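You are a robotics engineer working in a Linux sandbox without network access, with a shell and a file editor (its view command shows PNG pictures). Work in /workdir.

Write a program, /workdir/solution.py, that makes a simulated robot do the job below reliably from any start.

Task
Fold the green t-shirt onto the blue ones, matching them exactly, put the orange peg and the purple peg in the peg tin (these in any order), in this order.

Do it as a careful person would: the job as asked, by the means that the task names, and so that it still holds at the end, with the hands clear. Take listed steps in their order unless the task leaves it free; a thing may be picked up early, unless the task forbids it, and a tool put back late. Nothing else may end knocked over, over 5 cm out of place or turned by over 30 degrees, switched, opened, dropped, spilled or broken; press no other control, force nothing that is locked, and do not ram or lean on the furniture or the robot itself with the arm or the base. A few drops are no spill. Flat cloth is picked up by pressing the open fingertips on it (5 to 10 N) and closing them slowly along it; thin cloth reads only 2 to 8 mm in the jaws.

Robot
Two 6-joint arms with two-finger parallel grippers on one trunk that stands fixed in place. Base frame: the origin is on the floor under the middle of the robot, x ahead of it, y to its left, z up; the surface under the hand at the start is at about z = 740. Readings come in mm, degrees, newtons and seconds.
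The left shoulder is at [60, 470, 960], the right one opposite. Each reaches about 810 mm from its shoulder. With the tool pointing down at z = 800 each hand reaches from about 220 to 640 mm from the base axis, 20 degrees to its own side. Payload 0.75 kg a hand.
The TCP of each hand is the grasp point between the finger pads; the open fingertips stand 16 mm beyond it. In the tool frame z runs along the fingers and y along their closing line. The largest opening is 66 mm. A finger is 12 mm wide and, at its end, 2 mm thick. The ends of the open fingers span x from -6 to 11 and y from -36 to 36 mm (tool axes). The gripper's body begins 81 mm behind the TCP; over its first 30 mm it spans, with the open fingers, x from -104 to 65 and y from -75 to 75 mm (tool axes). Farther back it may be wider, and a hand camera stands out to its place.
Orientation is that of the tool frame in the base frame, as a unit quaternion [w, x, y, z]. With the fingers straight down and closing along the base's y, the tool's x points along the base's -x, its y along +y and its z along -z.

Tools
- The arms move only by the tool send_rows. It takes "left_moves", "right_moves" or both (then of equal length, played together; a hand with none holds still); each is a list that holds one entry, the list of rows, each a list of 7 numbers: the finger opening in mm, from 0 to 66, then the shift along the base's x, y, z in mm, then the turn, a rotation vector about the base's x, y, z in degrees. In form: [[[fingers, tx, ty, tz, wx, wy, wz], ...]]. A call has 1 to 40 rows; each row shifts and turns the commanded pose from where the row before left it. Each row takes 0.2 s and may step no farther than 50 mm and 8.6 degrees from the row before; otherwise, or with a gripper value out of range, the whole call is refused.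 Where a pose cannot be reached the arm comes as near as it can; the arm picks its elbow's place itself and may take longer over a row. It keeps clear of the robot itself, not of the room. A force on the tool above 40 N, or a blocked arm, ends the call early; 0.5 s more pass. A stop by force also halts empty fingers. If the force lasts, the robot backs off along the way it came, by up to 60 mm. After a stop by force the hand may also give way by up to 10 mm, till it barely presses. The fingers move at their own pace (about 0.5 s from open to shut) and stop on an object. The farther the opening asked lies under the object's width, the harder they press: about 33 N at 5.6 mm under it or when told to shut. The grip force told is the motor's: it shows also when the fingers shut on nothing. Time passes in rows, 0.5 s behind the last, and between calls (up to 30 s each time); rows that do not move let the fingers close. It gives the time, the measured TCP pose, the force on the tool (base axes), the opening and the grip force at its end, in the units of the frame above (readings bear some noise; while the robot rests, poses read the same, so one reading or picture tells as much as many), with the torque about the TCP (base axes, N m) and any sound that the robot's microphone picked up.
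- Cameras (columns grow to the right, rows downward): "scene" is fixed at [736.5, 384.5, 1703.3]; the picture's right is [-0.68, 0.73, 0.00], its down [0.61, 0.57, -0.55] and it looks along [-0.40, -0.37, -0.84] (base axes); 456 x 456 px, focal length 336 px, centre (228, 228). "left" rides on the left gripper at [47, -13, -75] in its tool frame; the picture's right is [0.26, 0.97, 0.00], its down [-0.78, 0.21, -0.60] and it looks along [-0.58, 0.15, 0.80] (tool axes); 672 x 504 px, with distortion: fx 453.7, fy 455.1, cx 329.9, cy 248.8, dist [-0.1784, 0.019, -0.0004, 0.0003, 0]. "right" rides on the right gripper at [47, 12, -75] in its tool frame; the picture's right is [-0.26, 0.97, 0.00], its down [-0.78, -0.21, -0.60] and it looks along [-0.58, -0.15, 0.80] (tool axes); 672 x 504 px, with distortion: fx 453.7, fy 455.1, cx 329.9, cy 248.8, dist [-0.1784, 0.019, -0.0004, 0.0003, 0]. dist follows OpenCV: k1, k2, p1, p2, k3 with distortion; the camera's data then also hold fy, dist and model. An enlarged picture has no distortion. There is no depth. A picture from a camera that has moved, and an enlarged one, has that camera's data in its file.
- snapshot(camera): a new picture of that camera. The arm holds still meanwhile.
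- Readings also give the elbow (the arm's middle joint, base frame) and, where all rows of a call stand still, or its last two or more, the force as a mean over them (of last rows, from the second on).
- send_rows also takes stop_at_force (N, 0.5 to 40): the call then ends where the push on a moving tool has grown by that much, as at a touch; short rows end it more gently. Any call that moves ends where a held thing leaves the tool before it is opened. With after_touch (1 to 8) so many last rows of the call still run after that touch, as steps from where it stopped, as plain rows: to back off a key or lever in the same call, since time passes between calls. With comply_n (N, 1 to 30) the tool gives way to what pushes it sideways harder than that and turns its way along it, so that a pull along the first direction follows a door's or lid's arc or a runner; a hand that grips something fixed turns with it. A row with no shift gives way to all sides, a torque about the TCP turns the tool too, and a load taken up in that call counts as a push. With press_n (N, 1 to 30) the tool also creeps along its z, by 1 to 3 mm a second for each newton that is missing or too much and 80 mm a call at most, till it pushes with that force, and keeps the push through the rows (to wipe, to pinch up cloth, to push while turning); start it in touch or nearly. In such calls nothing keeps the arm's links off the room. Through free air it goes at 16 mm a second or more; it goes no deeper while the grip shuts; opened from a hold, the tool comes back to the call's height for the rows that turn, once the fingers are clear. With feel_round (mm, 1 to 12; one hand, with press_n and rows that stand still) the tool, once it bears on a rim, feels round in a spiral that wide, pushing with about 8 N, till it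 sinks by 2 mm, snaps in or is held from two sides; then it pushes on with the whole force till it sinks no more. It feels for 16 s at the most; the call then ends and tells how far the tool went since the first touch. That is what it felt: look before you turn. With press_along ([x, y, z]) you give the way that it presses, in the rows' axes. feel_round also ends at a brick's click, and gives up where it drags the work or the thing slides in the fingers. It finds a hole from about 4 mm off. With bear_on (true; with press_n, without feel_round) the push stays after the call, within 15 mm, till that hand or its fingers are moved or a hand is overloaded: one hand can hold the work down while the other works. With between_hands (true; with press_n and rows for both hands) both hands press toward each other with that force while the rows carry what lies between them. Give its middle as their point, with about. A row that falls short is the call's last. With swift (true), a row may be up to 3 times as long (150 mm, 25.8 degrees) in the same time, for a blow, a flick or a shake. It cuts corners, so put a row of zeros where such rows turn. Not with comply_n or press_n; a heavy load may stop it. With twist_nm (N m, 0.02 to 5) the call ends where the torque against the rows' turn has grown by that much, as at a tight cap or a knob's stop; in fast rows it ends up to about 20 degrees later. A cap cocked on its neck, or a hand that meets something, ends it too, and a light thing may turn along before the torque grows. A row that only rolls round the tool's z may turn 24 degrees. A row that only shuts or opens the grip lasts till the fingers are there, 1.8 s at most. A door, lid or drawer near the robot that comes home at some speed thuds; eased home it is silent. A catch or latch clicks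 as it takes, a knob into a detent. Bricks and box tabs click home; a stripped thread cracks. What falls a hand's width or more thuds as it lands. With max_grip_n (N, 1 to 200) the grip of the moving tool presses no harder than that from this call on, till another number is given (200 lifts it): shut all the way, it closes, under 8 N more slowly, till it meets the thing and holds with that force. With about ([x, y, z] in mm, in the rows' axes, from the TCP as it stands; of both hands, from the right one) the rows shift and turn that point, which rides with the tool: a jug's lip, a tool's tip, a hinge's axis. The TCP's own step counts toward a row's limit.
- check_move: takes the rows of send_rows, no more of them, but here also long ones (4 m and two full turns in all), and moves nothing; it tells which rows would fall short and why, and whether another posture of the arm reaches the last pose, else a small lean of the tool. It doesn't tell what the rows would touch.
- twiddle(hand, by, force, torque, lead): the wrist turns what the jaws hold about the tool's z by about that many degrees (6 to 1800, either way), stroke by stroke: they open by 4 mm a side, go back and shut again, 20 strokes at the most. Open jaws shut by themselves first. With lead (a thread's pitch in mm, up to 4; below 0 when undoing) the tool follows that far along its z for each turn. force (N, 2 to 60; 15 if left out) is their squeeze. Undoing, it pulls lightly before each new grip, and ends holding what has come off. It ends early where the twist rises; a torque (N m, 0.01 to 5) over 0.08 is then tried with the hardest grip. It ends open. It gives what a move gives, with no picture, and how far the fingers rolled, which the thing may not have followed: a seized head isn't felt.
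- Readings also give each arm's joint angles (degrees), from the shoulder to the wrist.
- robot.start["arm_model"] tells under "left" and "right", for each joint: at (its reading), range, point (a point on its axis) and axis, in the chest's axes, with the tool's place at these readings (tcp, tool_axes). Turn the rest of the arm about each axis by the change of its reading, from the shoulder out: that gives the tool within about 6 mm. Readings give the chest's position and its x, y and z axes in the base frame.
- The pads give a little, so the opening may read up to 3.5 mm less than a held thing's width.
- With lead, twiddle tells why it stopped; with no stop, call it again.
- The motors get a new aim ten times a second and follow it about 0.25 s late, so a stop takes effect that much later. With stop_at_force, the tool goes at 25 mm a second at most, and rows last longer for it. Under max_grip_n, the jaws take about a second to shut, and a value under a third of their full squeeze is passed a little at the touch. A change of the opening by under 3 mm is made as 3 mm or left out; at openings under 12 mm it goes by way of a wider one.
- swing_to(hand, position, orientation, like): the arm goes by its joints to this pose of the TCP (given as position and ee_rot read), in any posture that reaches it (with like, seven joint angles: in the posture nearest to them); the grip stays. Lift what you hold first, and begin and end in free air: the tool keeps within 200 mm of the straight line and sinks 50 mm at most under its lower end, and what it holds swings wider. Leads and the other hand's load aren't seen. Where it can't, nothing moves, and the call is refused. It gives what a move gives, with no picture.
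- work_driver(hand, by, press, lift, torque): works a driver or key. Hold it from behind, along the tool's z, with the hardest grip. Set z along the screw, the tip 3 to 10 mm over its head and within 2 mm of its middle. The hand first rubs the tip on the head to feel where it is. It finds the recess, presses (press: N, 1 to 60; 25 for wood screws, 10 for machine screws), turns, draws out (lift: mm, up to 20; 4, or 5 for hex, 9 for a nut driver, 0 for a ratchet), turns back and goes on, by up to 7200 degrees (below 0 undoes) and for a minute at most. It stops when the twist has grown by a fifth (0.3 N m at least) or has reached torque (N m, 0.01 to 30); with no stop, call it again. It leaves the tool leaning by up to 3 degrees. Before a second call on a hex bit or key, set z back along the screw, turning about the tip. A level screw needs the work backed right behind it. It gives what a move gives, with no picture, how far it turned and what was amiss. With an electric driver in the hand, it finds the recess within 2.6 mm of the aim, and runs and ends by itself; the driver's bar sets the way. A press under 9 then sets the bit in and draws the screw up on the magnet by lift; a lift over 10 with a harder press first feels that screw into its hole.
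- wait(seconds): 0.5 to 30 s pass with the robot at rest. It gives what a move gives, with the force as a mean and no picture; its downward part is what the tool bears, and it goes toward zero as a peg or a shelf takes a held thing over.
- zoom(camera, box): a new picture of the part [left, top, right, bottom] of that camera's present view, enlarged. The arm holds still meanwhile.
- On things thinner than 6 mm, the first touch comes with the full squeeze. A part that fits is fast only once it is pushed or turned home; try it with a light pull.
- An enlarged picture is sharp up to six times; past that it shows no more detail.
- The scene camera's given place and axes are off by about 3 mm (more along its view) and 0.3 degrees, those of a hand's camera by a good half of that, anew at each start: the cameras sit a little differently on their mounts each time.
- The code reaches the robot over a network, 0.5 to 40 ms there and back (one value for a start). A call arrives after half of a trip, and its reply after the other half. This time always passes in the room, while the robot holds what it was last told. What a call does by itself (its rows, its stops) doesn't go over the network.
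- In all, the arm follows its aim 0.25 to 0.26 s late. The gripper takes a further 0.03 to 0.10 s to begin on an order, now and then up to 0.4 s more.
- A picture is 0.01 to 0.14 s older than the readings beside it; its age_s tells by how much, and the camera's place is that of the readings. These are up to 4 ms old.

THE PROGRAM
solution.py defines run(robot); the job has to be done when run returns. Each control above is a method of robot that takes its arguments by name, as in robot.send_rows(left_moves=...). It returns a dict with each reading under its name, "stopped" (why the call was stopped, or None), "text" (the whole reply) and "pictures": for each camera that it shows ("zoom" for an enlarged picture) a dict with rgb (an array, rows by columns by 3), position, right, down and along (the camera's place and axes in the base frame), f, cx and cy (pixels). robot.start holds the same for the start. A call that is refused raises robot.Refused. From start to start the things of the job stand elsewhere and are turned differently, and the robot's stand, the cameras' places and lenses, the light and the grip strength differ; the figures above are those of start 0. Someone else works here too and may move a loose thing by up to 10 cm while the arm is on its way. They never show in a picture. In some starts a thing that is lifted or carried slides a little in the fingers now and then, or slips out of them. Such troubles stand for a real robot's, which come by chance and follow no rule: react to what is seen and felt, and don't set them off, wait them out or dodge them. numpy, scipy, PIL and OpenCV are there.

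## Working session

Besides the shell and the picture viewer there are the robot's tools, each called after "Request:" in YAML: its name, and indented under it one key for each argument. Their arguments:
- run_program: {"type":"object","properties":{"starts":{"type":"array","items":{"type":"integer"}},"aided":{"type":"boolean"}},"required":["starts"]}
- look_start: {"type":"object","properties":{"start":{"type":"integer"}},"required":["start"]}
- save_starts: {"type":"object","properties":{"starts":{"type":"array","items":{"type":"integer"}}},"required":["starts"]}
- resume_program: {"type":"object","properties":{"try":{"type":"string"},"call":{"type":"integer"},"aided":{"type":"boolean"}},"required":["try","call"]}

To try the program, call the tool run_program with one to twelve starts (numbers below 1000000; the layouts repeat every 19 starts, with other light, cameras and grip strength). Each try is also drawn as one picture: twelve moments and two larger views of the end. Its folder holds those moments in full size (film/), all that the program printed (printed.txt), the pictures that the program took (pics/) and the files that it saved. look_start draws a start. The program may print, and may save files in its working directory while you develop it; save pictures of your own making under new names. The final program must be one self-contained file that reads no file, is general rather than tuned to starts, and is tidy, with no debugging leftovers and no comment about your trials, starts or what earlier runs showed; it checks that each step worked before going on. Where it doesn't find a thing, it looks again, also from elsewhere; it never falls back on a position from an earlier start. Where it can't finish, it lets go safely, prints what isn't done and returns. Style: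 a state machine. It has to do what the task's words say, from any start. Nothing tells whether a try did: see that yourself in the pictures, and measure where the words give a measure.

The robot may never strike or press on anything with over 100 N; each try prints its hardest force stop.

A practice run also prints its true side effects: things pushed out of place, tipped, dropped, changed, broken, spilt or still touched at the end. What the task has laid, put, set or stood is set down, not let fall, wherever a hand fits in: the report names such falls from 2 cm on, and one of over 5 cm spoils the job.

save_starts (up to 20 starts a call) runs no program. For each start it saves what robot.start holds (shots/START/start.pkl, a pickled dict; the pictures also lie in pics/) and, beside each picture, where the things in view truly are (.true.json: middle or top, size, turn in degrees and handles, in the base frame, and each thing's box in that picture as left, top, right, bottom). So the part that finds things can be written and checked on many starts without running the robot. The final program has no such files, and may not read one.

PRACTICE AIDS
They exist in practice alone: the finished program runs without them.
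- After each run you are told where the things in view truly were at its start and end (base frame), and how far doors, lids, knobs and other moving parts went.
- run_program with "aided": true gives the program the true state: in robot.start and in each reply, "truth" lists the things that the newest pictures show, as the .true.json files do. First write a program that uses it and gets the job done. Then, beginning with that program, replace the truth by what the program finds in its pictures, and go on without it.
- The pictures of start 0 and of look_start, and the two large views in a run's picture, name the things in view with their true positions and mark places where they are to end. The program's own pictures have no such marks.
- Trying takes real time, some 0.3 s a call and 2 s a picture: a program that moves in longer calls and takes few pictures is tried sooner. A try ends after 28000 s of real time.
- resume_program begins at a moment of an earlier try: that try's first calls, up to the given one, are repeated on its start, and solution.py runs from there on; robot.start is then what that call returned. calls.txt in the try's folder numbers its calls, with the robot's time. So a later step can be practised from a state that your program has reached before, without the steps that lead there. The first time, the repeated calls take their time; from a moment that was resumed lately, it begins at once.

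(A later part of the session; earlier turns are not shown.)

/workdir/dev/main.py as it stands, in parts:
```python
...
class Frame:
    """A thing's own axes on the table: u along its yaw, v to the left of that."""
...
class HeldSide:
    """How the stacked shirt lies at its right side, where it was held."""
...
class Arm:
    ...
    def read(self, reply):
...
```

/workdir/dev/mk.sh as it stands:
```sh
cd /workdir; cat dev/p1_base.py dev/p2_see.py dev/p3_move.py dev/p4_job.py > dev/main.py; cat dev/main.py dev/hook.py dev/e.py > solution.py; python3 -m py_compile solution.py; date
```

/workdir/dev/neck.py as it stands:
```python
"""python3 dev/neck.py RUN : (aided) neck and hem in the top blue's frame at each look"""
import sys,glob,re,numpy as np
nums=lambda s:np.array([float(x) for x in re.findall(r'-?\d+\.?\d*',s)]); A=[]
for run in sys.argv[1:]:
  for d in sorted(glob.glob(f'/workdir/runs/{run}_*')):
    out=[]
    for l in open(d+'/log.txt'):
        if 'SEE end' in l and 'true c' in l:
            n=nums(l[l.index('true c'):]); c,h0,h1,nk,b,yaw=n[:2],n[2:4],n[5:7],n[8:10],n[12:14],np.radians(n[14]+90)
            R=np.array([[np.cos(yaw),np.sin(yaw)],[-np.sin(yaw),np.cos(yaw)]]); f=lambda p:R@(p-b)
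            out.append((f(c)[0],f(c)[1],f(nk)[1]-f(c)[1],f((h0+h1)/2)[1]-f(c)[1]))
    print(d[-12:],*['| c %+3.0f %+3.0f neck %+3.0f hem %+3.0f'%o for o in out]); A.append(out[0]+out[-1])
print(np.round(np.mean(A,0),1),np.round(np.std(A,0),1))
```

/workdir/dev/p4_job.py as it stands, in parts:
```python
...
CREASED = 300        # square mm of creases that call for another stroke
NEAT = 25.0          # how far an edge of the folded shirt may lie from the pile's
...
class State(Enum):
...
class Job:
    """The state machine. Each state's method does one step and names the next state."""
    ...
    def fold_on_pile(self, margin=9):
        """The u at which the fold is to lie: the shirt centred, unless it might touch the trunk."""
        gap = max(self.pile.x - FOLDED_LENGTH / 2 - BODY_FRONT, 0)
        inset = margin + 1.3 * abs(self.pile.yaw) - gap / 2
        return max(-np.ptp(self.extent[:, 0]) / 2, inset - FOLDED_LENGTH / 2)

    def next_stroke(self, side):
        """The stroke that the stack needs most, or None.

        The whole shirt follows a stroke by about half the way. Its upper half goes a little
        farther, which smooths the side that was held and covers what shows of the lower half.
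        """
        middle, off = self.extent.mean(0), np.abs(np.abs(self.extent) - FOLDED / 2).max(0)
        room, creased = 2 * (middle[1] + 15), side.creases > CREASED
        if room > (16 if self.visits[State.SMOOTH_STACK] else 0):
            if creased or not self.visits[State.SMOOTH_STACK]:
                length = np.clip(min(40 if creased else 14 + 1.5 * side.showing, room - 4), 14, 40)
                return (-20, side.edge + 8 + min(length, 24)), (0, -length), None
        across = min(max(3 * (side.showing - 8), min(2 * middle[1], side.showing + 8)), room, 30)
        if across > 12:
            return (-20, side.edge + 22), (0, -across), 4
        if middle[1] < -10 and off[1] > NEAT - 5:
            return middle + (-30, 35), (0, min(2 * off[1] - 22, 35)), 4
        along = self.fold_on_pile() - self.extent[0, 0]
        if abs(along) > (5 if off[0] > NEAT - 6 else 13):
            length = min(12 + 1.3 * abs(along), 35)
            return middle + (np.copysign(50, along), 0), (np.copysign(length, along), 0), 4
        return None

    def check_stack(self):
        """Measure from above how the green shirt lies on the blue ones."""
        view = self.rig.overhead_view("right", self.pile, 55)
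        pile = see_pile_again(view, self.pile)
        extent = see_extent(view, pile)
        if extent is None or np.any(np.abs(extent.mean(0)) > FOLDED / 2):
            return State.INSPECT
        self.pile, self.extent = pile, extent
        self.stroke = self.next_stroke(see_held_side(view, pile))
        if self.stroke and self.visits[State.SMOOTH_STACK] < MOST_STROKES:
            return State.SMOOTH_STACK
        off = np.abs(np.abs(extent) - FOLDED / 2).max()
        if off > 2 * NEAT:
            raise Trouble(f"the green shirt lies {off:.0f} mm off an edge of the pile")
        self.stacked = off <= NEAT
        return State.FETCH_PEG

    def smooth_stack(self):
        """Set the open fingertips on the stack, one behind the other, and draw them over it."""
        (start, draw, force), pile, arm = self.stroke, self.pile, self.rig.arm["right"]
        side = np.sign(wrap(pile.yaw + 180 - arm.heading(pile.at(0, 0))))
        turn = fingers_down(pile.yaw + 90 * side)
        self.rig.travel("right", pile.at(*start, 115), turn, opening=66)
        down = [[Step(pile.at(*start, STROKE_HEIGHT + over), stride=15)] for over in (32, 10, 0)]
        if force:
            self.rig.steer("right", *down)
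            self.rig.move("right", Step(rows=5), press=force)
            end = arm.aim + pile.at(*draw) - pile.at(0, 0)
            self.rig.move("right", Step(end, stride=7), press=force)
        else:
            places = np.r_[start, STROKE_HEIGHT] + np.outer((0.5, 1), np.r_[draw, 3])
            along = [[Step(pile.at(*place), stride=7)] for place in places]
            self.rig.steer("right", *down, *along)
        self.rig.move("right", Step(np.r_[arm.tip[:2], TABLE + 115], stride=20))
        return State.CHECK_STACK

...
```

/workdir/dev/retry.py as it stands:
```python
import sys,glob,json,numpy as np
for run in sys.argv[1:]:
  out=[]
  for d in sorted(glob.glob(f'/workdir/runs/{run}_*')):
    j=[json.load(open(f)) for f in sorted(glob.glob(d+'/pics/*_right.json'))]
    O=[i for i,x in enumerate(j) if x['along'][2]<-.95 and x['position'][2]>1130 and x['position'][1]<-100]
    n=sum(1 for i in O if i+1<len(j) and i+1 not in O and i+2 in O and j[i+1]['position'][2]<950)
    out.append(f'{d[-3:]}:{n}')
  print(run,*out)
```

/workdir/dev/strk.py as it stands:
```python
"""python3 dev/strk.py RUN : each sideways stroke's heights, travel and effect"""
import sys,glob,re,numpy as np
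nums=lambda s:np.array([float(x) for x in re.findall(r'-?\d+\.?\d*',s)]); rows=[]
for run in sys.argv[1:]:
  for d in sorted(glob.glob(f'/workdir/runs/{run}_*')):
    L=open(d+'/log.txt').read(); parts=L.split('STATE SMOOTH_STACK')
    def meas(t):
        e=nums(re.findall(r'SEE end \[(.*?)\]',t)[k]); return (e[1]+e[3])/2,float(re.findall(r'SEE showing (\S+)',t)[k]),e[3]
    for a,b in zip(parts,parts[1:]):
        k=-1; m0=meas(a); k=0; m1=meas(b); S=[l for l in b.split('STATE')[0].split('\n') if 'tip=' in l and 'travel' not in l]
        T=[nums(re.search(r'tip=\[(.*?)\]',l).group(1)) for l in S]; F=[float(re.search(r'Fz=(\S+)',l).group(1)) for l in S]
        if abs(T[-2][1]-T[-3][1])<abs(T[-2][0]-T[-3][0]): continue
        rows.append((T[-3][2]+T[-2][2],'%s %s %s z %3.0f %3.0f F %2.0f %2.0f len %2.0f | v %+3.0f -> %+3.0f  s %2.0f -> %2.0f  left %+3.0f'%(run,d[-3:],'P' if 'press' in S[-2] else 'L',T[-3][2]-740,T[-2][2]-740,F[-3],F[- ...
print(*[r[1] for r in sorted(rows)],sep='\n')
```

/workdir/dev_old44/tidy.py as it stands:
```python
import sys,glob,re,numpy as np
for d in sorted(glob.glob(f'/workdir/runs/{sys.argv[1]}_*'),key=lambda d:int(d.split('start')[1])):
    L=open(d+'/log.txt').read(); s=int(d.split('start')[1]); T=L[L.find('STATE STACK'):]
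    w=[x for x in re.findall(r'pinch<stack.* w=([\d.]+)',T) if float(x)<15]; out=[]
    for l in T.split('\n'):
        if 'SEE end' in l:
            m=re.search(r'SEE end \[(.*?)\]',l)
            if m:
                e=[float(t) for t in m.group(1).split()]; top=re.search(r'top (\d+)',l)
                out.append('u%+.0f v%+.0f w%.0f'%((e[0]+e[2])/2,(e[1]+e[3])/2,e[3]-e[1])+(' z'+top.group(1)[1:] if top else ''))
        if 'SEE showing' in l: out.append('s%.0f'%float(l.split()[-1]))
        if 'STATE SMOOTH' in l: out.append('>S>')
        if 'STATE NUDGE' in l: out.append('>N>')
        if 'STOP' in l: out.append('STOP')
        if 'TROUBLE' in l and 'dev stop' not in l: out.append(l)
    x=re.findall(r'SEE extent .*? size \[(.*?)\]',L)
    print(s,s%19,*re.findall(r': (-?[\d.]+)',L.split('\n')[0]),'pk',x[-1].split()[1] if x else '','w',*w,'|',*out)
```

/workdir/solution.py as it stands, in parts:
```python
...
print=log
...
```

```bash
cd /workdir; python3 dev/tidy.py 052; python3 dev/neck.py 052; python3 dev/strk.py 052; for d in runs/052_*; do sed -n '/STATE STACK/,$p' $d/log.txt | grep -E "touch_down.*press|pinch<stack.* w=[0-9]\.[0-9]" | head -2 | awk '{printf "%s ", $0} END {print ""}' | sed 's/ touch_down<pinch r//; s/pinch<stack r//; s/  */ /g' | cut -c8-150; done; python3 dev/seq.py 052 - 266x6 extent:-1 end:0 end:-1
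```

```text
590 1 pk 175. w 4.3 7.6 | n-16 f-2 v+1 w188 z31 s0 c1 >L(0,-14)> n-12 f-2 v-4 w193 z20 s0 c43
598 9 pk 185. w 7.6 | n-2 f-0 v-2 w200 z16 s18 c0 >L(0,-22)> n-2 f-0 v-5 w200 z14 s13 c0 >P(0,-15)> n-8 f-2 v-10 w196 z16 s10 c0
599 10 pk 179. w 7.3 | n-0 f-2 v-6 w193 z21 s13 c8 >L(0,-14)> n+0 f-2 v-10 w196 z18 s10 c6
600 11 pk 179. w 6.8 | n-6 f-8 v+8 w196 z27 s6 c9 >L(0,-23)> n-4 f-8 v+4 w193 z17 s5 c0
619 11 pk 173. w 7.3 | n+0 f-12 v+3 w190 z22 s10 c0 >L(0,-29)> n+4 f-14 v-5 w186 z20 s0 c0
620 12 pk 171. w 8.0 | n-12 f-4 v-20 w189 z31 s9 c17
621 13 pk 179. w 6.7 | n-6 f-0 v-18 w199 z26 s9 c23 >P(0,24)> n-8 f+4 v-6 w203 z27 s15 c4 >P(0,-20)> n-10 f+4 v-9 w200 z17 s7 c11
626 18 pk 179. w 7.2 | n-26 f+14 v-24 w186 z28 s5 c16 >P(0,29)> n-30 f+14 v-11 w198 z34 s22 c19 >P(-35,0)> n-20 f+6 v-14 w192 z30 s27 c264 >P(-25,0)> n-20 f+6 v-15 w190 z29 s28 c787 >P(-25,0)> n-18 f+6 v-16 w188 z29 s29 c1166
628 1 pk 180. w 6.6 | n-6 f-2 v+10 w192 z31 s7 c101 >L(0,-24)> n-2 f-0 v+3 w192 z18 s0 c13
632 5 pk 178. w 6.7 | n-8 f-6 v+9 w182 z24 s0 c24 >L(0,-14)> n-8 f-4 v+6 w185 z19 s0 c57
633 6 pk 167. w 7.8 | n-6 f-4 v-1 w176 z25 s0 c0 >L(0,-14)> n-4 f-4 v-4 w177 z22 s0 c0
634 7 pk 177. w 8.1 | n-10 f+6 v+2 w186 z23 s8 c3 >L(0,-26)> n-8 f+4 v-3 w188 z19 s0 c3
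052_start590 | c  -3  +6 neck  -6 hem  +5 | c  -4  +2 neck -10 hem  +8
052_start598 | c  -5  +8 neck  -9 hem  +1 | c  -5  +3 neck -12 hem  +5 | c  -5  -6 neck -10 hem +12
052_start599 | c  -7  +1 neck -10 hem -10 | c  -7  -3 neck -14 hem  -7
052_start600 | c  -6 +12 neck  +4 hem  +6 | c  -7  +8 neck  +0 hem  +9
052_start619 | c -14  +7 neck  +4 hem +10 | c -15  +1 neck  -1 hem +15
052_start620 | c  -0 -18 neck  +3 hem  -8
052_start621 | c  -4 -10 neck  -5 hem  +8 | c  -2  +4 neck  -3 hem  +3 | c  -1  -1 neck  -7 hem  +6
052_start626 | c  +1 -18 neck  -7 hem  -8 | c  +3  -5 neck  +5 hem -22 | c  -2  -6 neck  +2 hem -20 | c  -3  -6 neck  +2 hem -20 | c  -4  -7 neck  +1 hem -20
052_start628 | c  -5 +15 neck  -3 hem  -0 | c  -6  +8 neck  -8 hem  +2
052_start632 | c  -2 +10 neck  -5 hem +10 | c  -3  +8 neck  -6 hem +11
052_start633 | c  -7  +2 neck  -0 hem  -9 | c  -8  -0 neck  -2 hem  -9
052_start634 | c  +0  +6 neck  +2 hem -11 | c  -1  +1 neck  -3 hem  -7
[-4.3  1.8 -2.5 -0.5 -5.1 -0.6 -4.6  1. ] [ 3.9 10.7  4.9  7.8  3.9  7.1  4.9 10.5]
052 598 P z  53  54 F  6  4 len 17 | v  -5 -> -10  s 13 -> 10  left  -7
052 621 P z  53  54 F  6  4 len 20 | v  -6 ->  -9  s 15 ->  7  left  -5
052 621 P z  54  53 F  7  4 len -20 | v -18 ->  -6  s  9 -> 15  left +14
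052 626 P z  54  54 F  6  3 len -28 | v -24 -> -11  s  5 -> 22  left +19
052 590 L z  54  59 F -2 -3 len 10 | v  +1 ->  -4  s  0 ->  0  left  -2
052 599 L z  54  59 F  2 -2 len  7 | v  -6 -> -10  s 13 -> 10  left  -2
052 628 L z  54  59 F -1 -4 len 15 | v +10 ->  +3  s  7 ->  0  left  -7
052 598 L z  54  60 F  1  0 len 14 | v  -2 ->  -5  s 18 -> 13  left  -3
052 633 L z  55  59 F  0  0 len  8 | v  -1 ->  -4  s  0 ->  0  left  -2
052 600 L z  54  61 F -0 -0 len 16 | v  +8 ->  +4  s  6 ->  5  left  -5
052 632 L z  54  61 F  2  1 len 13 | v  +9 ->  +6  s  0 ->  0  left  -2
052 634 L z  55  60 F -1 -2 len 16 | v  +2 ->  -3  s  8 ->  0  left  -4
052 619 L z  57  60 F  0  2 len 16 | v  +3 ->  -5  s 10 ->  0  left -10
tip=[ 326. -147. 758.] e=[4. 9. 3.] Fz=11 w=64.1 press 205.1 tip=[ 327. -174. 746.] e=[4. 9. 6.] Fz=7 w=4.3 
tip=[ 386. -213. 761.] e=[1. 0. 3.] Fz=11 w=64.6 press 190.9 tip=[ 388. -237. 750.] e=[5. 3. 7.] Fz=1 w=7.6 
tip=[ 379. -175. 761.] e=[4. 5. 3.] Fz=10 w=64.7 press 180.7 tip=[ 379. -200. 750.] e=[5. 7. 6.] Fz=6 w=7.3 
tip=[ 365. -200. 760.] e=[-1. -1. 3.] Fz=11 w=64.7 press 229.5 tip=[ 371. -222. 750.] e=[5. 4. 8.] Fz=3 w=6.8 
tip=[ 366. -205. 761.] e=[4. 5. 4.] Fz=13 w=64.7 press 232.2 tip=[ 367. -233. 749.] e=[5. 5. 6.] Fz=5 w=7.3 
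tip=[ 324. -102. 760.] e=[1. 1. 4.] Fz=9 w=64.9 press 220.1 tip=[ 325. -122. 749.] e=[3. 8. 7.] Fz=4 w=8.0 
tip=[ 392. -276. 761.] e=[-0. -2. 3.] Fz=11 w=64.5 press 250.7 tip=[ 397. -301. 749.] e=[5. 1. 6.] Fz=10 w=6.7 
tip=[ 318. -206. 761.] e=[ 1. -1. 3.] Fz=12 w=65.0 press 230.5 tip=[ 323. -228. 749.] e=[3. 4. 6.] Fz=6 w=7.2 
tip=[ 324. -156. 759.] e=[ 0. -1. 3.] Fz=11 w=64.5 press 172.8 tip=[ 325. -176. 747.] e=[3. 6. 6.] Fz=2 w=6.6 
tip=[ 355. -258. 761.] e=[1. 1. 2.] Fz=12 w=64.4 press 202.7 tip=[ 355. -284. 748.] e=[5. 2. 4.] Fz=2 w=6.7 
tip=[ 365. -281. 759.] e=[ 1. -0. 2.] Fz=11 w=64.3 press 257.9 tip=[ 371. -303. 747.] e=[8. 5. 5.] Fz=13 w=7.8 
tip=[309. -96. 760.] e=[4. 6. 4.] Fz=11 w=64.0 press 151.2 tip=[ 310. -119. 749.] e=[ 3. 11. 8.] Fz=7 w=8.1 
```

View /workdir/pics/v.png

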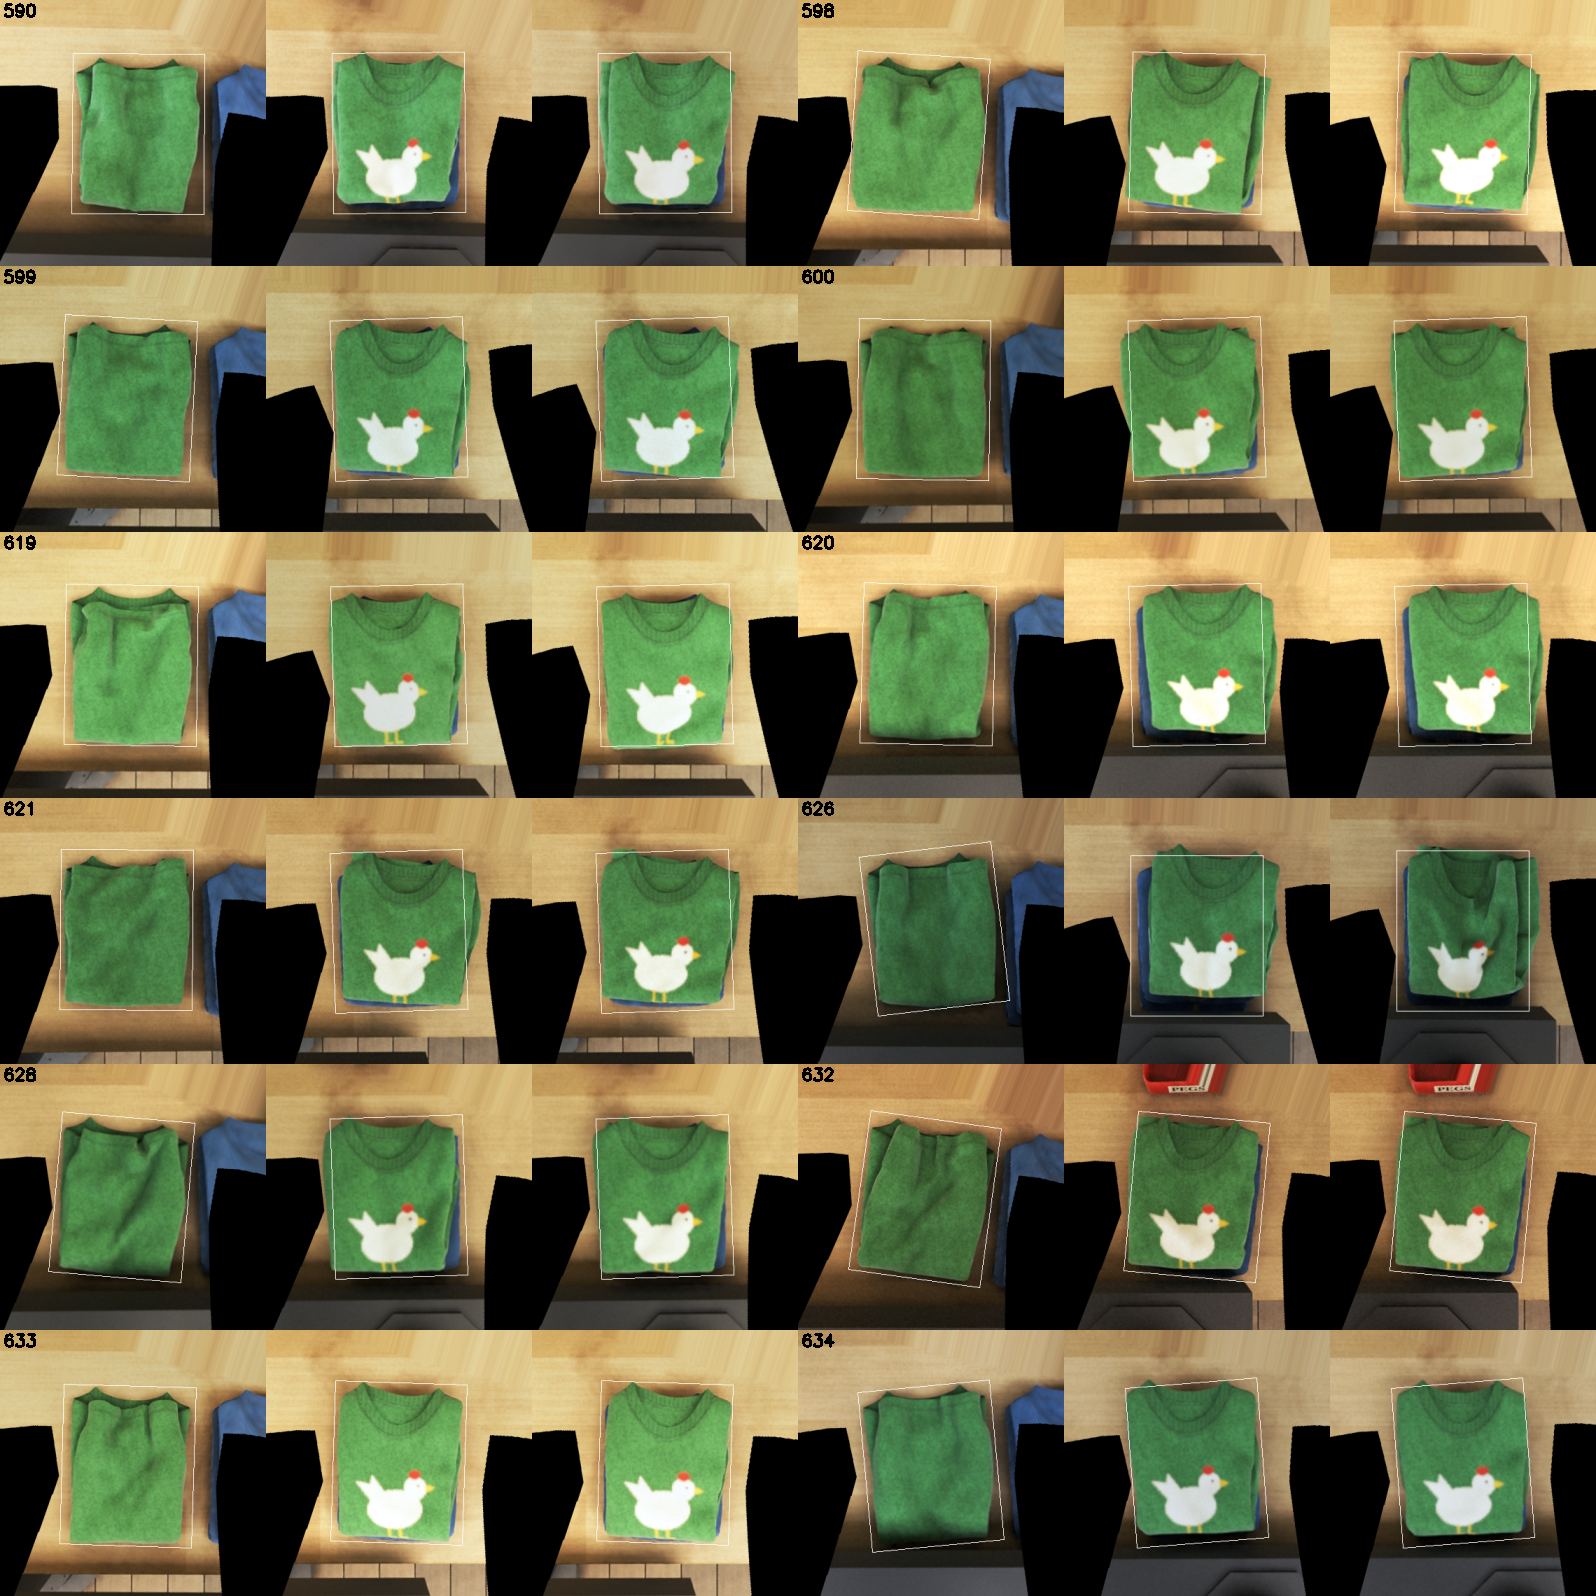

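```bash
cd /workdir; python3 - <<'E'
p='/workdir/dev/p4_job.py'; s=open(p).read()
old=s[s.index("        middle, off = self.extent.mean(0), np.abs"):s.index("    def check_stack(self):")]
new='''        middle, off = self.extent.mean(0), np.abs(np.abs(self.extent) - FOLDED / 2).max(0)
        strokes, creased = self.visits[State.SMOOTH_STACK], side.creases > CREASED
        room = 2 * (middle[1] + 16)
        if (room > 0 and strokes == 0) or (room > 16 and creased):
            length = np.clip(min(40 if creased else 14 + 1.5 * side.showing, room - 6), 14, 40)
            return (-20, side.edge + 8 + min(length, 24)), (0, -length), None
        across = min(max(3 * (side.showing - 8), min(2 * middle[1], side.showing + 8)), room, 30)
        if across > 12:
            return (-20, side.edge + 22), (0, -across), 4
        axis = off.argmax()
        shift = (self.fold_on_pile() - self.extent[0, 0], -middle[1])[axis]
        if strokes < 2 and off[axis] > NEAT - 3 and abs(shift) > 5:
            toward = np.sign(shift) * np.eye(2)[axis]
            return middle + 45 * toward, min(8 + abs(shift), 30) * toward, 4
        return None

'''
s=s.replace(old,new)
s=s.replace("np.outer((0.5, 1), np.r_[draw, 3])","np.outer((0.5, 1), np.r_[draw, 1.5])")
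open(p,'w').write(s)
E
cat > dev/e.py <<'E'
def setup():
    pass
E
sh dev/mk.sh; awk 'length>100' dev/main.py; python3 dev/fake.py 8 2>&1 | tail -3; tail -2 /tmp/x_start8/log.txt
python3 - <<'E'
exec(open('/workdir/dev/main.py').read())
j=Job.__new__(Job); j.pile=Frame(340,-480,0)
for n in (0,1,2):
  for du,dv,s,c in ((0,3,8,0),(0,7,19,1300),(0,-22,7,346),(0,-14,5,0),(22,0,0,0),(-30,0,0,0),(0,24,0,0),(0,-5,18,0)):
    j.visits=Counter({State.SMOOTH_STACK:n}); j.extent=np.array([[-110,-94.],[110,94]])+(du,dv)
    print(n,(du,dv,s,c),j.next_stroke(HeldSide(-94+dv+s,s,c)))
E
cp dev/main.py solution.py; cp dev/main.py dev/final_c.py
```

```text
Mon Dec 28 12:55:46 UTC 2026
 302.5   park<withdraw r tip=[ 490. -470.  940.] e=[-0. -0. -0.] Fz=0 w=66.0 
 302.5 FINISHED
0 (0, 3, 8, 0) ((-20, -51), (0, np.float64(-26.0)), None)
0 (0, 7, 19, 1300) ((-20, -36), (0, np.int64(-40)), None)
0 (0, -22, 7, 346) (array([ 0., 23.]), array([ 0., 30.]), 4)
0 (0, -14, 5, 0) ((-20, np.float64(-81.0)), (0, np.float64(-14.0)), None)
0 (22, 0, 0, 0) ((-20, np.float64(-72.0)), (0, np.float64(-14.0)), None)
0 (-30, 0, 0, 0) ((-20, np.float64(-72.0)), (0, np.float64(-14.0)), None)
0 (0, 24, 0, 0) ((-20, np.float64(-48.0)), (0, np.float64(-14.0)), None)
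0 (0, -5, 18, 0) ((-20, np.float64(-57.0)), (0, np.float64(-16.0)), None)
1 (0, 3, 8, 0) None
1 (0, 7, 19, 1300) ((-20, -36), (0, np.int64(-40)), None)
1 (0, -22, 7, 346) (array([ 0., 23.]), array([ 0., 30.]), 4)
1 (0, -14, 5, 0) None
1 (22, 0, 0, 0) (array([-23.,   0.]), array([-30.,  -0.]), 4)
1 (-30, 0, 0, 0) (array([15.,  0.]), array([30.,  0.]), 4)
1 (0, 24, 0, 0) (array([  0., -21.]), array([ -0., -30.]), 4)
1 (0, -5, 18, 0) ((-20, -59), (0, np.float64(-22.0)), 4)
2 (0, 3, 8, 0) None
2 (0, 7, 19, 1300) ((-20, -36), (0, np.int64(-40)), None)
2 (0, -22, 7, 346) None
2 (0, -14, 5, 0) None
2 (22, 0, 0, 0) None
2 (-30, 0, 0, 0) None
2 (0, 24, 0, 0) None
2 (0, -5, 18, 0) ((-20, -59), (0, np.float64(-22.0)), 4)
```

```bash
cd /workdir; sed -i 's/min(8 + abs(shift), 30) \* toward/np.clip(abs(shift), 20, 30) * toward/' dev/p4_job.py; sh dev/mk.sh; cp dev/main.py solution.py; cp dev/main.py dev/final_c.py; grep -n "clip(abs(shift)" solution.py; awk 'length>100' solution.py
```

```text
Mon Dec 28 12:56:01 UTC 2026
1281:            return middle + 45 * toward, np.clip(abs(shift), 20, 30) * toward, 4
```

Request:
run_program:
  starts: [639,640,641,642,643,644,645,646,647,648,649,650]
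  aided: false

```text
start 639: the program ran to its end; ended at 422 s after 246 calls; force stops 0; side effects: none; picture: runs/053_start639/film.png
truly, at the start (base frame, mm): green t-shirt middle [413.0, -20.0, 742.0], its own corners (two of the hem, then the upper outer ends) [[182.0, -187.0, 742.0], [182.0, 146.0, 742.0], [528.0, 232.0, 743.0], [528.0, -272.0, 743.0]], the middle of its top edge [616.0, -20.0, 742.0], 100% lying open; orange peg middle [284.0, 188.0, 748.0], turned 148.0 degrees; wash tin top [559.0, -361.0, 744.0], turned -90.0 degrees; purple peg middle [538.0, 329.0, 748.0], turned 50.0 degrees; peg tin middle [559.0, -361.0, 762.0], turned -90.0 degrees; folded blue t-shirt middle [295.0, -390.0, 771.0], turned -89.0 degrees; folded blue t-shirt middle [293.0, -387.0, 750.0], turned -92.0 degrees; potted basil middle [797.0, -710.0, 822.0], turned -90.0 degrees
truly, at the end (base frame, mm): green t-shirt middle [299.0, -390.0, 796.0], its own corners (two of the hem, then the upper outer ends) [[407.0, -382.0, 797.0], [365.0, -475.0, 790.0], [340.0, -339.0, 798.0], [326.0, -405.0, 795.0]], the middle of its top edge [402.0, -407.0, 791.0], 25% lying open; orange peg middle [572.0, -362.0, 752.0], turned -90.0 degrees; wash tin top [556.0, -362.0, 744.0], turned -90.0 degrees; purple peg middle [544.0, -367.0, 752.0], turned 89.0 degrees; folded blue t-shirt middle [295.0, -390.0, 771.0], turned -89.0 degrees; folded blue t-shirt middle [293.0, -387.0, 750.0], turned -92.0 degrees; peg tin middle [556.0, -362.0, 762.0], turned -90.0 degrees

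start 640: the program ran to its end; ended at 417 s after 240 calls; force stops 0; side effects: none; picture: runs/053_start640/film.png
truly, at the start (base frame, mm): green t-shirt middle [485.0, -169.0, 742.0], its own corners (two of the hem, then the upper outer ends) [[250.0, -330.0, 742.0], [257.0, 2.0, 742.0], [606.0, 80.0, 743.0], [594.0, -424.0, 743.0]], the middle of its top edge [688.0, -174.0, 742.0], 100% lying open; orange peg middle [401.0, 99.0, 748.0], turned 128.0 degrees; wash tin top [652.0, -477.0, 744.0], turned -83.0 degrees; purple peg middle [359.0, 218.0, 748.0], turned -62.0 degrees; folded blue t-shirt middle [358.0, -564.0, 771.0], turned -89.0 degrees; folded blue t-shirt middle [356.0, -561.0, 750.0], turned -91.0 degrees; peg tin middle [652.0, -477.0, 762.0], turned -83.0 degrees
truly, at the end (base frame, mm): green t-shirt middle [356.0, -579.0, 793.0], its own corners (two of the hem, then the upper outer ends) [[463.0, -507.0, 788.0], [443.0, -646.0, 788.0], [389.0, -535.0, 793.0], [369.0, -630.0, 790.0]], the middle of its top edge [460.0, -570.0, 789.0], 28% lying open; orange peg middle [643.0, -480.0, 752.0], turned -85.0 degrees; wash tin top [652.0, -477.0, 744.0], turned -83.0 degrees; purple peg middle [669.0, -479.0, 752.0], turned 92.0 degrees; folded blue t-shirt middle [358.0, -565.0, 771.0], turned -89.0 degrees; peg tin middle [652.0, -477.0, 762.0], turned -83.0 degrees; folded blue t-shirt middle [356.0, -561.0, 750.0], turned -91.0 degrees

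start 641: the program ran to its end; ended at 360 s after 203 calls; force stops 0; side effects: none; picture: runs/053_start641/film.png
truly, at the start (base frame, mm): green t-shirt middle [443.0, -56.0, 742.0], its own corners (two of the hem, then the upper outer ends) [[195.0, -197.0, 742.0], [230.0, 134.0, 742.0], [584.0, 183.0, 743.0], [531.0, -319.0, 743.0]], the middle of its top edge [645.0, -77.0, 742.0], 100% lying open; orange peg middle [288.0, 283.0, 748.0], turned 65.0 degrees; wash tin top [522.0, -514.0, 744.0], turned -69.0 degrees; purple peg middle [469.0, 214.0, 748.0], turned -121.0 degrees; folded blue t-shirt middle [304.0, -519.0, 771.0], turned -84.0 degrees; folded blue t-shirt middle [305.0, -512.0, 750.0], turned -87.0 degrees; peg tin middle [522.0, -514.0, 762.0], turned -69.0 degrees
truly, at the end (base frame, mm): green t-shirt middle [309.0, -520.0, 795.0], its own corners (two of the hem, then the upper outer ends) [[408.0, -476.0, 788.0], [400.0, -562.0, 787.0], [345.0, -450.0, 800.0], [340.0, -531.0, 790.0]], the middle of its top edge [413.0, -525.0, 790.0], 26% lying open; orange peg middle [532.0, -515.0, 752.0], turned -68.0 degrees; wash tin top [522.0, -514.0, 744.0], turned -69.0 degrees; purple peg middle [513.0, -521.0, 752.0], turned 113.0 degrees; folded blue t-shirt middle [304.0, -519.0, 771.0], turned -84.0 degrees; folded blue t-shirt middle [305.0, -512.0, 750.0], turned -87.0 degrees; peg tin middle [522.0, -514.0, 762.0], turned -69.0 degrees

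start 642: the program ran to its end; ended at 418 s after 233 calls; force stops 0; side effects: none; picture: runs/053_start642/film.png
truly, at the start (base frame, mm): green t-shirt middle [413.0, -120.0, 742.0], its own corners (two of the hem, then the upper outer ends) [[181.0, -287.0, 742.0], [182.0, 46.0, 742.0], [528.0, 132.0, 743.0], [528.0, -373.0, 743.0]], the middle of its top edge [616.0, -120.0, 742.0], 100% lying open; orange peg middle [354.0, 138.0, 748.0], turned -2.0 degrees; wash tin top [532.0, -481.0, 744.0], turned -78.0 degrees; purple peg middle [423.0, 241.0, 748.0], turned -148.0 degrees; folded blue t-shirt middle [295.0, -513.0, 771.0], turned -93.0 degrees; peg tin middle [532.0, -481.0, 762.0], turned -78.0 degrees; folded blue t-shirt middle [293.0, -513.0, 750.0], turned -96.0 degrees
truly, at the end (base frame, mm): green t-shirt middle [295.0, -515.0, 795.0], its own corners (two of the hem, then the upper outer ends) [[413.0, -462.0, 787.0], [378.0, -590.0, 789.0], [334.0, -466.0, 798.0], [309.0, -551.0, 791.0]], the middle of its top edge [393.0, -523.0, 797.0], 25% lying open; orange peg middle [520.0, -481.0, 752.0], turned -81.0 degrees; wash tin top [532.0, -481.0, 744.0], turned -78.0 degrees; purple peg middle [540.0, -482.0, 752.0], turned 96.0 degrees; folded blue t-shirt middle [295.0, -513.0, 771.0], turned -93.0 degrees; folded blue t-shirt middle [293.0, -513.0, 750.0], turned -96.0 degrees; peg tin middle [532.0, -481.0, 762.0], turned -78.0 degrees

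start 643: the program ran to its end; ended at 345 s after 203 calls; force stops 0; side effects: none; picture: runs/053_start643/film.png
truly, at the start (base frame, mm): green t-shirt middle [440.0, -44.0, 742.0], its own corners (two of the hem, then the upper outer ends) [[215.0, -219.0, 742.0], [203.0, 113.0, 742.0], [541.0, 207.0, 758.0], [563.0, -291.0, 744.0]], the middle of its top edge [643.0, -36.0, 742.0], 100% lying open; orange peg middle [369.0, 350.0, 748.0], turned 124.0 degrees; wash tin top [580.0, -418.0, 744.0], turned -72.0 degrees; purple peg middle [504.0, 226.0, 748.0], turned 160.0 degrees; folded blue t-shirt middle [310.0, -431.0, 771.0], turned -86.0 degrees; folded blue t-shirt middle [310.0, -426.0, 750.0], turned -88.0 degrees; peg tin middle [580.0, -418.0, 762.0], turned -72.0 degrees
truly, at the end (base frame, mm): green t-shirt middle [305.0, -422.0, 796.0], its own corners (two of the hem, then the upper outer ends) [[406.0, -349.0, 787.0], [401.0, -469.0, 788.0], [331.0, -367.0, 795.0], [327.0, -454.0, 799.0]], the middle of its top edge [406.0, -415.0, 797.0], 24% lying open; orange peg middle [591.0, -418.0, 752.0], turned -73.0 degrees; wash tin top [577.0, -419.0, 744.0], turned -72.0 degrees; purple peg middle [565.0, -422.0, 752.0], turned 107.0 degrees; peg tin middle [577.0, -419.0, 762.0], turned -72.0 degrees; folded blue t-shirt middle [309.0, -431.0, 771.0], turned -86.0 degrees; folded blue t-shirt middle [310.0, -426.0, 750.0], turned -88.0 degrees; potted basil middle [797.0, -760.0, 822.0], turned -90.0 degrees

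start 644: the program ran to its end; ended at 374 s after 205 calls; force stops 0; side effects: none; picture: runs/053_start644/film.png
truly, at the start (base frame, mm): green t-shirt middle [480.0, -72.0, 742.0], its own corners (two of the hem, then the upper outer ends) [[240.0, -226.0, 742.0], [258.0, 107.0, 742.0], [604.0, 173.0, 743.0], [582.0, -329.0, 743.0]], the middle of its top edge [683.0, -82.0, 742.0], 100% lying open; orange peg middle [267.0, 279.0, 748.0], turned 96.0 degrees; wash tin top [620.0, -440.0, 744.0], turned -79.0 degrees; purple peg middle [433.0, 344.0, 748.0], turned 36.0 degrees
truly, at the end (base frame, mm): green t-shirt middle [335.0, -509.0, 795.0], its own corners (two of the hem, then the upper outer ends) [[435.0, -446.0, 789.0], [413.0, -565.0, 792.0], [377.0, -453.0, 793.0], [361.0, -541.0, 790.0]], the middle of its top edge [436.0, -519.0, 789.0], 25% lying open; orange peg middle [635.0, -429.0, 752.0], turned -79.0 degrees; wash tin top [616.0, -441.0, 744.0], turned -78.0 degrees; purple peg middle [605.0, -441.0, 752.0], turned 102.0 degrees; folded blue t-shirt middle [342.0, -512.0, 771.0], turned -93.0 degrees; folded blue t-shirt middle [341.0, -511.0, 750.0], turned -96.0 degrees; peg tin middle [616.0, -441.0, 762.0], turned -78.0 degrees

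start 645: the program ran to its end; ended at 385 s after 225 calls; force stops 0; side effects: none; picture: runs/053_start645/film.png
truly, at the start (base frame, mm): green t-shirt middle [413.0, -70.0, 742.0], its own corners (two of the hem, then the upper outer ends) [[181.0, -237.0, 742.0], [182.0, 96.0, 742.0], [528.0, 182.0, 743.0], [528.0, -323.0, 743.0]], the middle of its top edge [616.0, -70.0, 742.0], 100% lying open; orange peg middle [290.0, 143.0, 748.0], turned -10.0 degrees; wash tin top [564.0, -460.0, 744.0], turned -86.0 degrees; purple peg middle [454.0, 206.0, 748.0], turned 23.0 degrees; folded blue t-shirt middle [299.0, -485.0, 771.0], turned -90.0 degrees; folded blue t-shirt middle [283.0, -481.0, 750.0], turned -92.0 degrees; peg tin middle [564.0, -460.0, 762.0], turned -86.0 degrees
truly, at the end (base frame, mm): green t-shirt middle [299.0, -485.0, 795.0], its own corners (two of the hem, then the upper outer ends) [[374.0, -420.0, 786.0], [365.0, -566.0, 787.0], [332.0, -426.0, 792.0], [331.0, -500.0, 796.0]], the middle of its top edge [412.0, -490.0, 783.0], 27% lying open; orange peg middle [577.0, -465.0, 752.0], turned -86.0 degrees; wash tin top [566.0, -459.0, 744.0], turned -87.0 degrees; purple peg middle [558.0, -464.0, 752.0], turned -87.0 degrees; folded blue t-shirt middle [299.0, -485.0, 771.0], turned -90.0 degrees; peg tin middle [566.0, -459.0, 762.0], turned -87.0 degrees

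start 646: the program ran to its end; ended at 333 s after 187 calls; force stops 0; side effects: none; picture: runs/053_start646/film.png
truly, at the start (base frame, mm): green t-shirt middle [413.0, -20.0, 742.0], its own corners (two of the hem, then the upper outer ends) [[182.0, -187.0, 742.0], [182.0, 146.0, 742.0], [528.0, 232.0, 743.0], [528.0, -272.0, 743.0]], the middle of its top edge [616.0, -20.0, 742.0], 100% lying open; orange peg middle [314.0, 396.0, 748.0], turned 149.0 degrees; wash tin top [575.0, -424.0, 744.0], turned -77.0 degrees; purple peg middle [386.0, 224.0, 748.0], turned -138.0 degrees; folded blue t-shirt middle [295.0, -439.0, 771.0], turned -93.0 degrees; folded blue t-shirt middle [293.0, -439.0, 750.0], turned -96.0 degrees; peg tin middle [575.0, -424.0, 762.0], turned -77.0 degrees
truly, at the end (base frame, mm): green t-shirt middle [291.0, -431.0, 795.0], its own corners (two of the hem, then the upper outer ends) [[399.0, -390.0, 789.0], [378.0, -493.0, 788.0], [326.0, -379.0, 796.0], [319.0, -450.0, 791.0]], the middle of its top edge [391.0, -445.0, 788.0], 24% lying open; orange peg middle [563.0, -423.0, 752.0], turned -84.0 degrees; wash tin top [575.0, -424.0, 744.0], turned -79.0 degrees; purple peg middle [596.0, -425.0, 752.0], turned 106.0 degrees; folded blue t-shirt middle [295.0, -439.0, 771.0], turned -93.0 degrees; peg tin middle [575.0, -424.0, 762.0], turned -79.0 degrees; folded blue t-shirt middle [293.0, -439.0, 750.0], turned -96.0 degrees; potted basil middle [797.0, -710.0, 822.0], turned -90.0 degrees

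start 647: the program ran to its end; ended at 357 s after 203 calls; force stops 0; side effects: none; picture: runs/053_start647/film.png
truly, at the start (base frame, mm): green t-shirt middle [424.0, -20.0, 742.0], its own corners (two of the hem, then the upper outer ends) [[193.0, -187.0, 742.0], [193.0, 146.0, 742.0], [539.0, 232.0, 743.0], [538.0, -272.0, 743.0]], the middle of its top edge [627.0, -20.0, 742.0], 100% lying open; orange peg middle [334.0, 308.0, 748.0], turned -90.0 degrees; wash tin top [569.0, -369.0, 744.0], turned -101.0 degrees; purple peg middle [605.0, 288.0, 748.0], turned -101.0 degrees; folded blue t-shirt middle [307.0, -436.0, 771.0], turned -89.0 degrees; folded blue t-shirt middle [305.0, -433.0, 750.0], turned -91.0 degrees; peg tin middle [569.0, -369.0, 762.0], turned -101.0 degrees
truly, at the end (base frame, mm): green t-shirt middle [303.0, -429.0, 794.0], its own corners (two of the hem, then the upper outer ends) [[407.0, -360.0, 787.0], [392.0, -500.0, 787.0], [345.0, -376.0, 793.0], [331.0, -453.0, 790.0]], the middle of its top edge [403.0, -431.0, 789.0], 26% lying open; orange peg middle [577.0, -373.0, 752.0], turned 75.0 degrees; wash tin top [569.0, -369.0, 744.0], turned -101.0 degrees; purple peg middle [554.0, -366.0, 752.0], turned 78.0 degrees; peg tin middle [569.0, -369.0, 762.0], turned -101.0 degrees; folded blue t-shirt middle [307.0, -436.0, 771.0], turned -89.0 degrees; folded blue t-shirt middle [305.0, -433.0, 750.0], turned -91.0 degrees; potted basil middle [797.0, -710.0, 822.0], turned -90.0 degrees

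start 648: the program ran to its end; ended at 385 s after 212 calls; force stops 0; side effects: none; picture: runs/053_start648/film.png
truly, at the start (base frame, mm): green t-shirt middle [413.0, -20.0, 742.0], its own corners (two of the hem, then the upper outer ends) [[182.0, -187.0, 742.0], [182.0, 146.0, 742.0], [528.0, 232.0, 743.0], [528.0, -272.0, 743.0]], the middle of its top edge [616.0, -20.0, 742.0], 100% lying open; orange peg middle [287.0, 395.0, 748.0], turned 141.0 degrees; wash tin top [592.0, -334.0, 744.0], turned -86.0 degrees; purple peg middle [367.0, 300.0, 748.0], turned -8.0 degrees; folded blue t-shirt middle [295.0, -421.0, 771.0], turned -92.0 degrees; folded blue t-shirt middle [294.0, -421.0, 750.0], turned -95.0 degrees; peg tin middle [592.0, -334.0, 762.0], turned -86.0 degrees
truly, at the end (base frame, mm): green t-shirt middle [294.0, -425.0, 794.0], its own corners (two of the hem, then the upper outer ends) [[402.0, -390.0, 791.0], [378.0, -489.0, 787.0], [334.0, -360.0, 797.0], [308.0, -443.0, 795.0]], the middle of its top edge [397.0, -438.0, 790.0], 25% lying open; orange peg middle [586.0, -332.0, 752.0], turned -87.0 degrees; wash tin top [594.0, -333.0, 744.0], turned -87.0 degrees; purple peg middle [613.0, -331.0, 752.0], turned -91.0 degrees; peg tin middle [594.0, -333.0, 762.0], turned -87.0 degrees; folded blue t-shirt middle [295.0, -422.0, 771.0], turned -92.0 degrees; folded blue t-shirt middle [294.0, -421.0, 750.0], turned -95.0 degrees; potted basil middle [797.0, -710.0, 822.0], turned -90.0 degrees

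start 649: the program ran to its end; ended at 376 s after 224 calls; force stops 0; side effects: none; picture: runs/053_start649/film.png
truly, at the start (base frame, mm): green t-shirt middle [417.0, -95.0, 742.0], its own corners (two of the hem, then the upper outer ends) [[182.0, -257.0, 742.0], [189.0, 76.0, 742.0], [537.0, 155.0, 743.0], [527.0, -350.0, 743.0]], the middle of its top edge [620.0, -99.0, 742.0], 100% lying open; orange peg middle [329.0, 299.0, 748.0], turned -3.0 degrees; wash tin top [598.0, -514.0, 744.0], turned -73.0 degrees; purple peg middle [210.0, 186.0, 748.0], turned -177.0 degrees; folded blue t-shirt middle [308.0, -574.0, 771.0], turned -90.0 degrees
truly, at the end (base frame, mm): green t-shirt middle [305.0, -576.0, 795.0], its own corners (two of the hem, then the upper outer ends) [[408.0, -514.0, 787.0], [387.0, -654.0, 787.0], [344.0, -525.0, 796.0], [314.0, -585.0, 791.0]], the middle of its top edge [410.0, -565.0, 790.0], 25% lying open; orange peg middle [611.0, -509.0, 752.0], turned -75.0 degrees; wash tin top [596.0, -515.0, 744.0], turned -74.0 degrees; purple peg middle [585.0, -518.0, 752.0], turned 105.0 degrees; peg tin middle [596.0, -515.0, 762.0], turned -74.0 degrees; folded blue t-shirt middle [308.0, -574.0, 771.0], turned -90.0 degrees; folded blue t-shirt middle [306.0, -572.0, 750.0], turned -93.0 degrees

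start 650: the program ran to its end; ended at 310 s after 183 calls; force stops 0; side effects: none; picture: runs/053_start650/film.png
truly, at the start (base frame, mm): green t-shirt middle [463.0, -70.0, 742.0], its own corners (two of the hem, then the upper outer ends) [[231.0, -237.0, 742.0], [232.0, 96.0, 742.0], [578.0, 182.0, 743.0], [578.0, -323.0, 743.0]], the middle of its top edge [666.0, -70.0, 742.0], 100% lying open; orange peg middle [350.0, 393.0, 748.0], turned -53.0 degrees; wash tin top [620.0, -400.0, 744.0], turned -95.0 degrees; purple peg middle [288.0, 246.0, 748.0], turned 154.0 degrees; folded blue t-shirt middle [359.0, -481.0, 771.0], turned -87.0 degrees
truly, at the end (base frame, mm): green t-shirt middle [349.0, -491.0, 795.0], its own corners (two of the hem, then the upper outer ends) [[440.0, -409.0, 788.0], [439.0, -538.0, 787.0], [375.0, -430.0, 794.0], [370.0, -519.0, 790.0]], the middle of its top edge [453.0, -492.0, 790.0], 26% lying open; orange peg middle [601.0, -399.0, 752.0], turned 83.0 degrees; wash tin top [620.0, -400.0, 744.0], turned -95.0 degrees; purple peg middle [627.0, -401.0, 752.0], turned 86.0 degrees; folded blue t-shirt middle [359.0, -481.0, 771.0], turned -87.0 degrees; peg tin middle [620.0, -400.0, 762.0], turned -95.0 degrees; folded blue t-shirt middle [358.0, -477.0, 750.0], turned -90.0 degrees
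```

```bash
cd /workdir; python3 dev/retry.py 053; python3 dev/ends.py 053 639 640 641 642 643 644 645 646 647 648 649 650;  python3 dev/judge.py 053 both
```

```text
053 639:1 640:1 641:1 642:2 643:1 644:1 645:1 646:1 647:1 648:2 649:1 650:1
639 v+1 w189 s5 c43 > v-5 w194 s0 c17
640 v-3 w199 s15 c139 > v-5 w200 s15 c178 > v-17 w198 s0 c134
641 v-5 w182 s6 c445 > v-9 w184 s5 c21
642 v-2 w182 s8 c139 > v-7 w183 s0 c10
643 v+7 w179 s0 c2 > v+4 w179 s0 c6
644 v+4 w193 s15 c43 > v-3 w188 s7 c40
645 v-4 w182 s14 c0 > v-6 w182 s9 c1
646 v+7 w177 s5 c0 > v+1 w179 s0 c1
647 v+9 w186 s6 c1 > v-0 w189 s0 c0
648 v+1 w180 s13 c9 > v-7 w178 s6 c11
649 v+4 w187 s9 c25 > v-3 w183 s0 c12
650 v-4 w184 s6 c12 > v-7 w184 s0 c5
639 12 strokes 1 over n,r,f,l [-14   8  13  -3] size [227 194] yaw -11 fill 0.75 showing 0 creases 17 dz -10
640 13 strokes 2 over n,r,f,l [ -8  22  -4 -13] size [217 198] yaw -3 fill 0.90 showing 0 creases 134 dz -13
641 14 strokes 1 over n,r,f,l [-18   7   5 -11] size [216 184] yaw -6 fill 0.89 showing 5 creases 21 dz -5
642 15 strokes 1 over n,r,f,l [-12   4   2 -10] size [219 183] yaw -5 fill 0.89 showing 0 creases 10 dz -21
643 16 strokes 1 over n,r,f,l [-9 -9 -3 -1] size [217 179] yaw -4 fill 0.76 showing 0 creases 6 dz -14
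644 17 strokes 1 over n,r,f,l [-7  3 -8 -4] size [214 188] yaw -4 fill 0.75 showing 7 creases 40 dz -10
645 18 strokes 1 over n,r,f,l [-14   3   1 -10] size [216 182] yaw -1 fill 0.90 showing 9 creases 1 dz -15
646 0 strokes 1 over n,r,f,l [-10  -6  -4  -4] size [215 179] yaw -5 fill 0.77 showing 0 creases 1 dz -15
647 1 strokes 1 over n,r,f,l [-13   0  -4   0] size [211 189] yaw -4 fill 0.89 showing 0 creases 0 dz -14
648 2 strokes 1 over n,r,f,l [-16   1  -3 -12] size [210 178] yaw -2 fill 0.77 showing 6 creases 11 dz -17
649 3 strokes 1 over n,r,f,l [-12   0   1  -6] size [217 183] yaw -0 fill 0.88 showing 0 creases 12 dz -12
650 4 strokes 1 over n,r,f,l [ -2   5 -16  -9] size [211 184] yaw 1 fill 0.78 showing 0 creases 5 dz -5
mean [-11.4   3.   -1.8  -6.9 215.8 185.1   2.2] sd [4.1 7.2 6.7 4.4 4.4 5.7 3.3]
```

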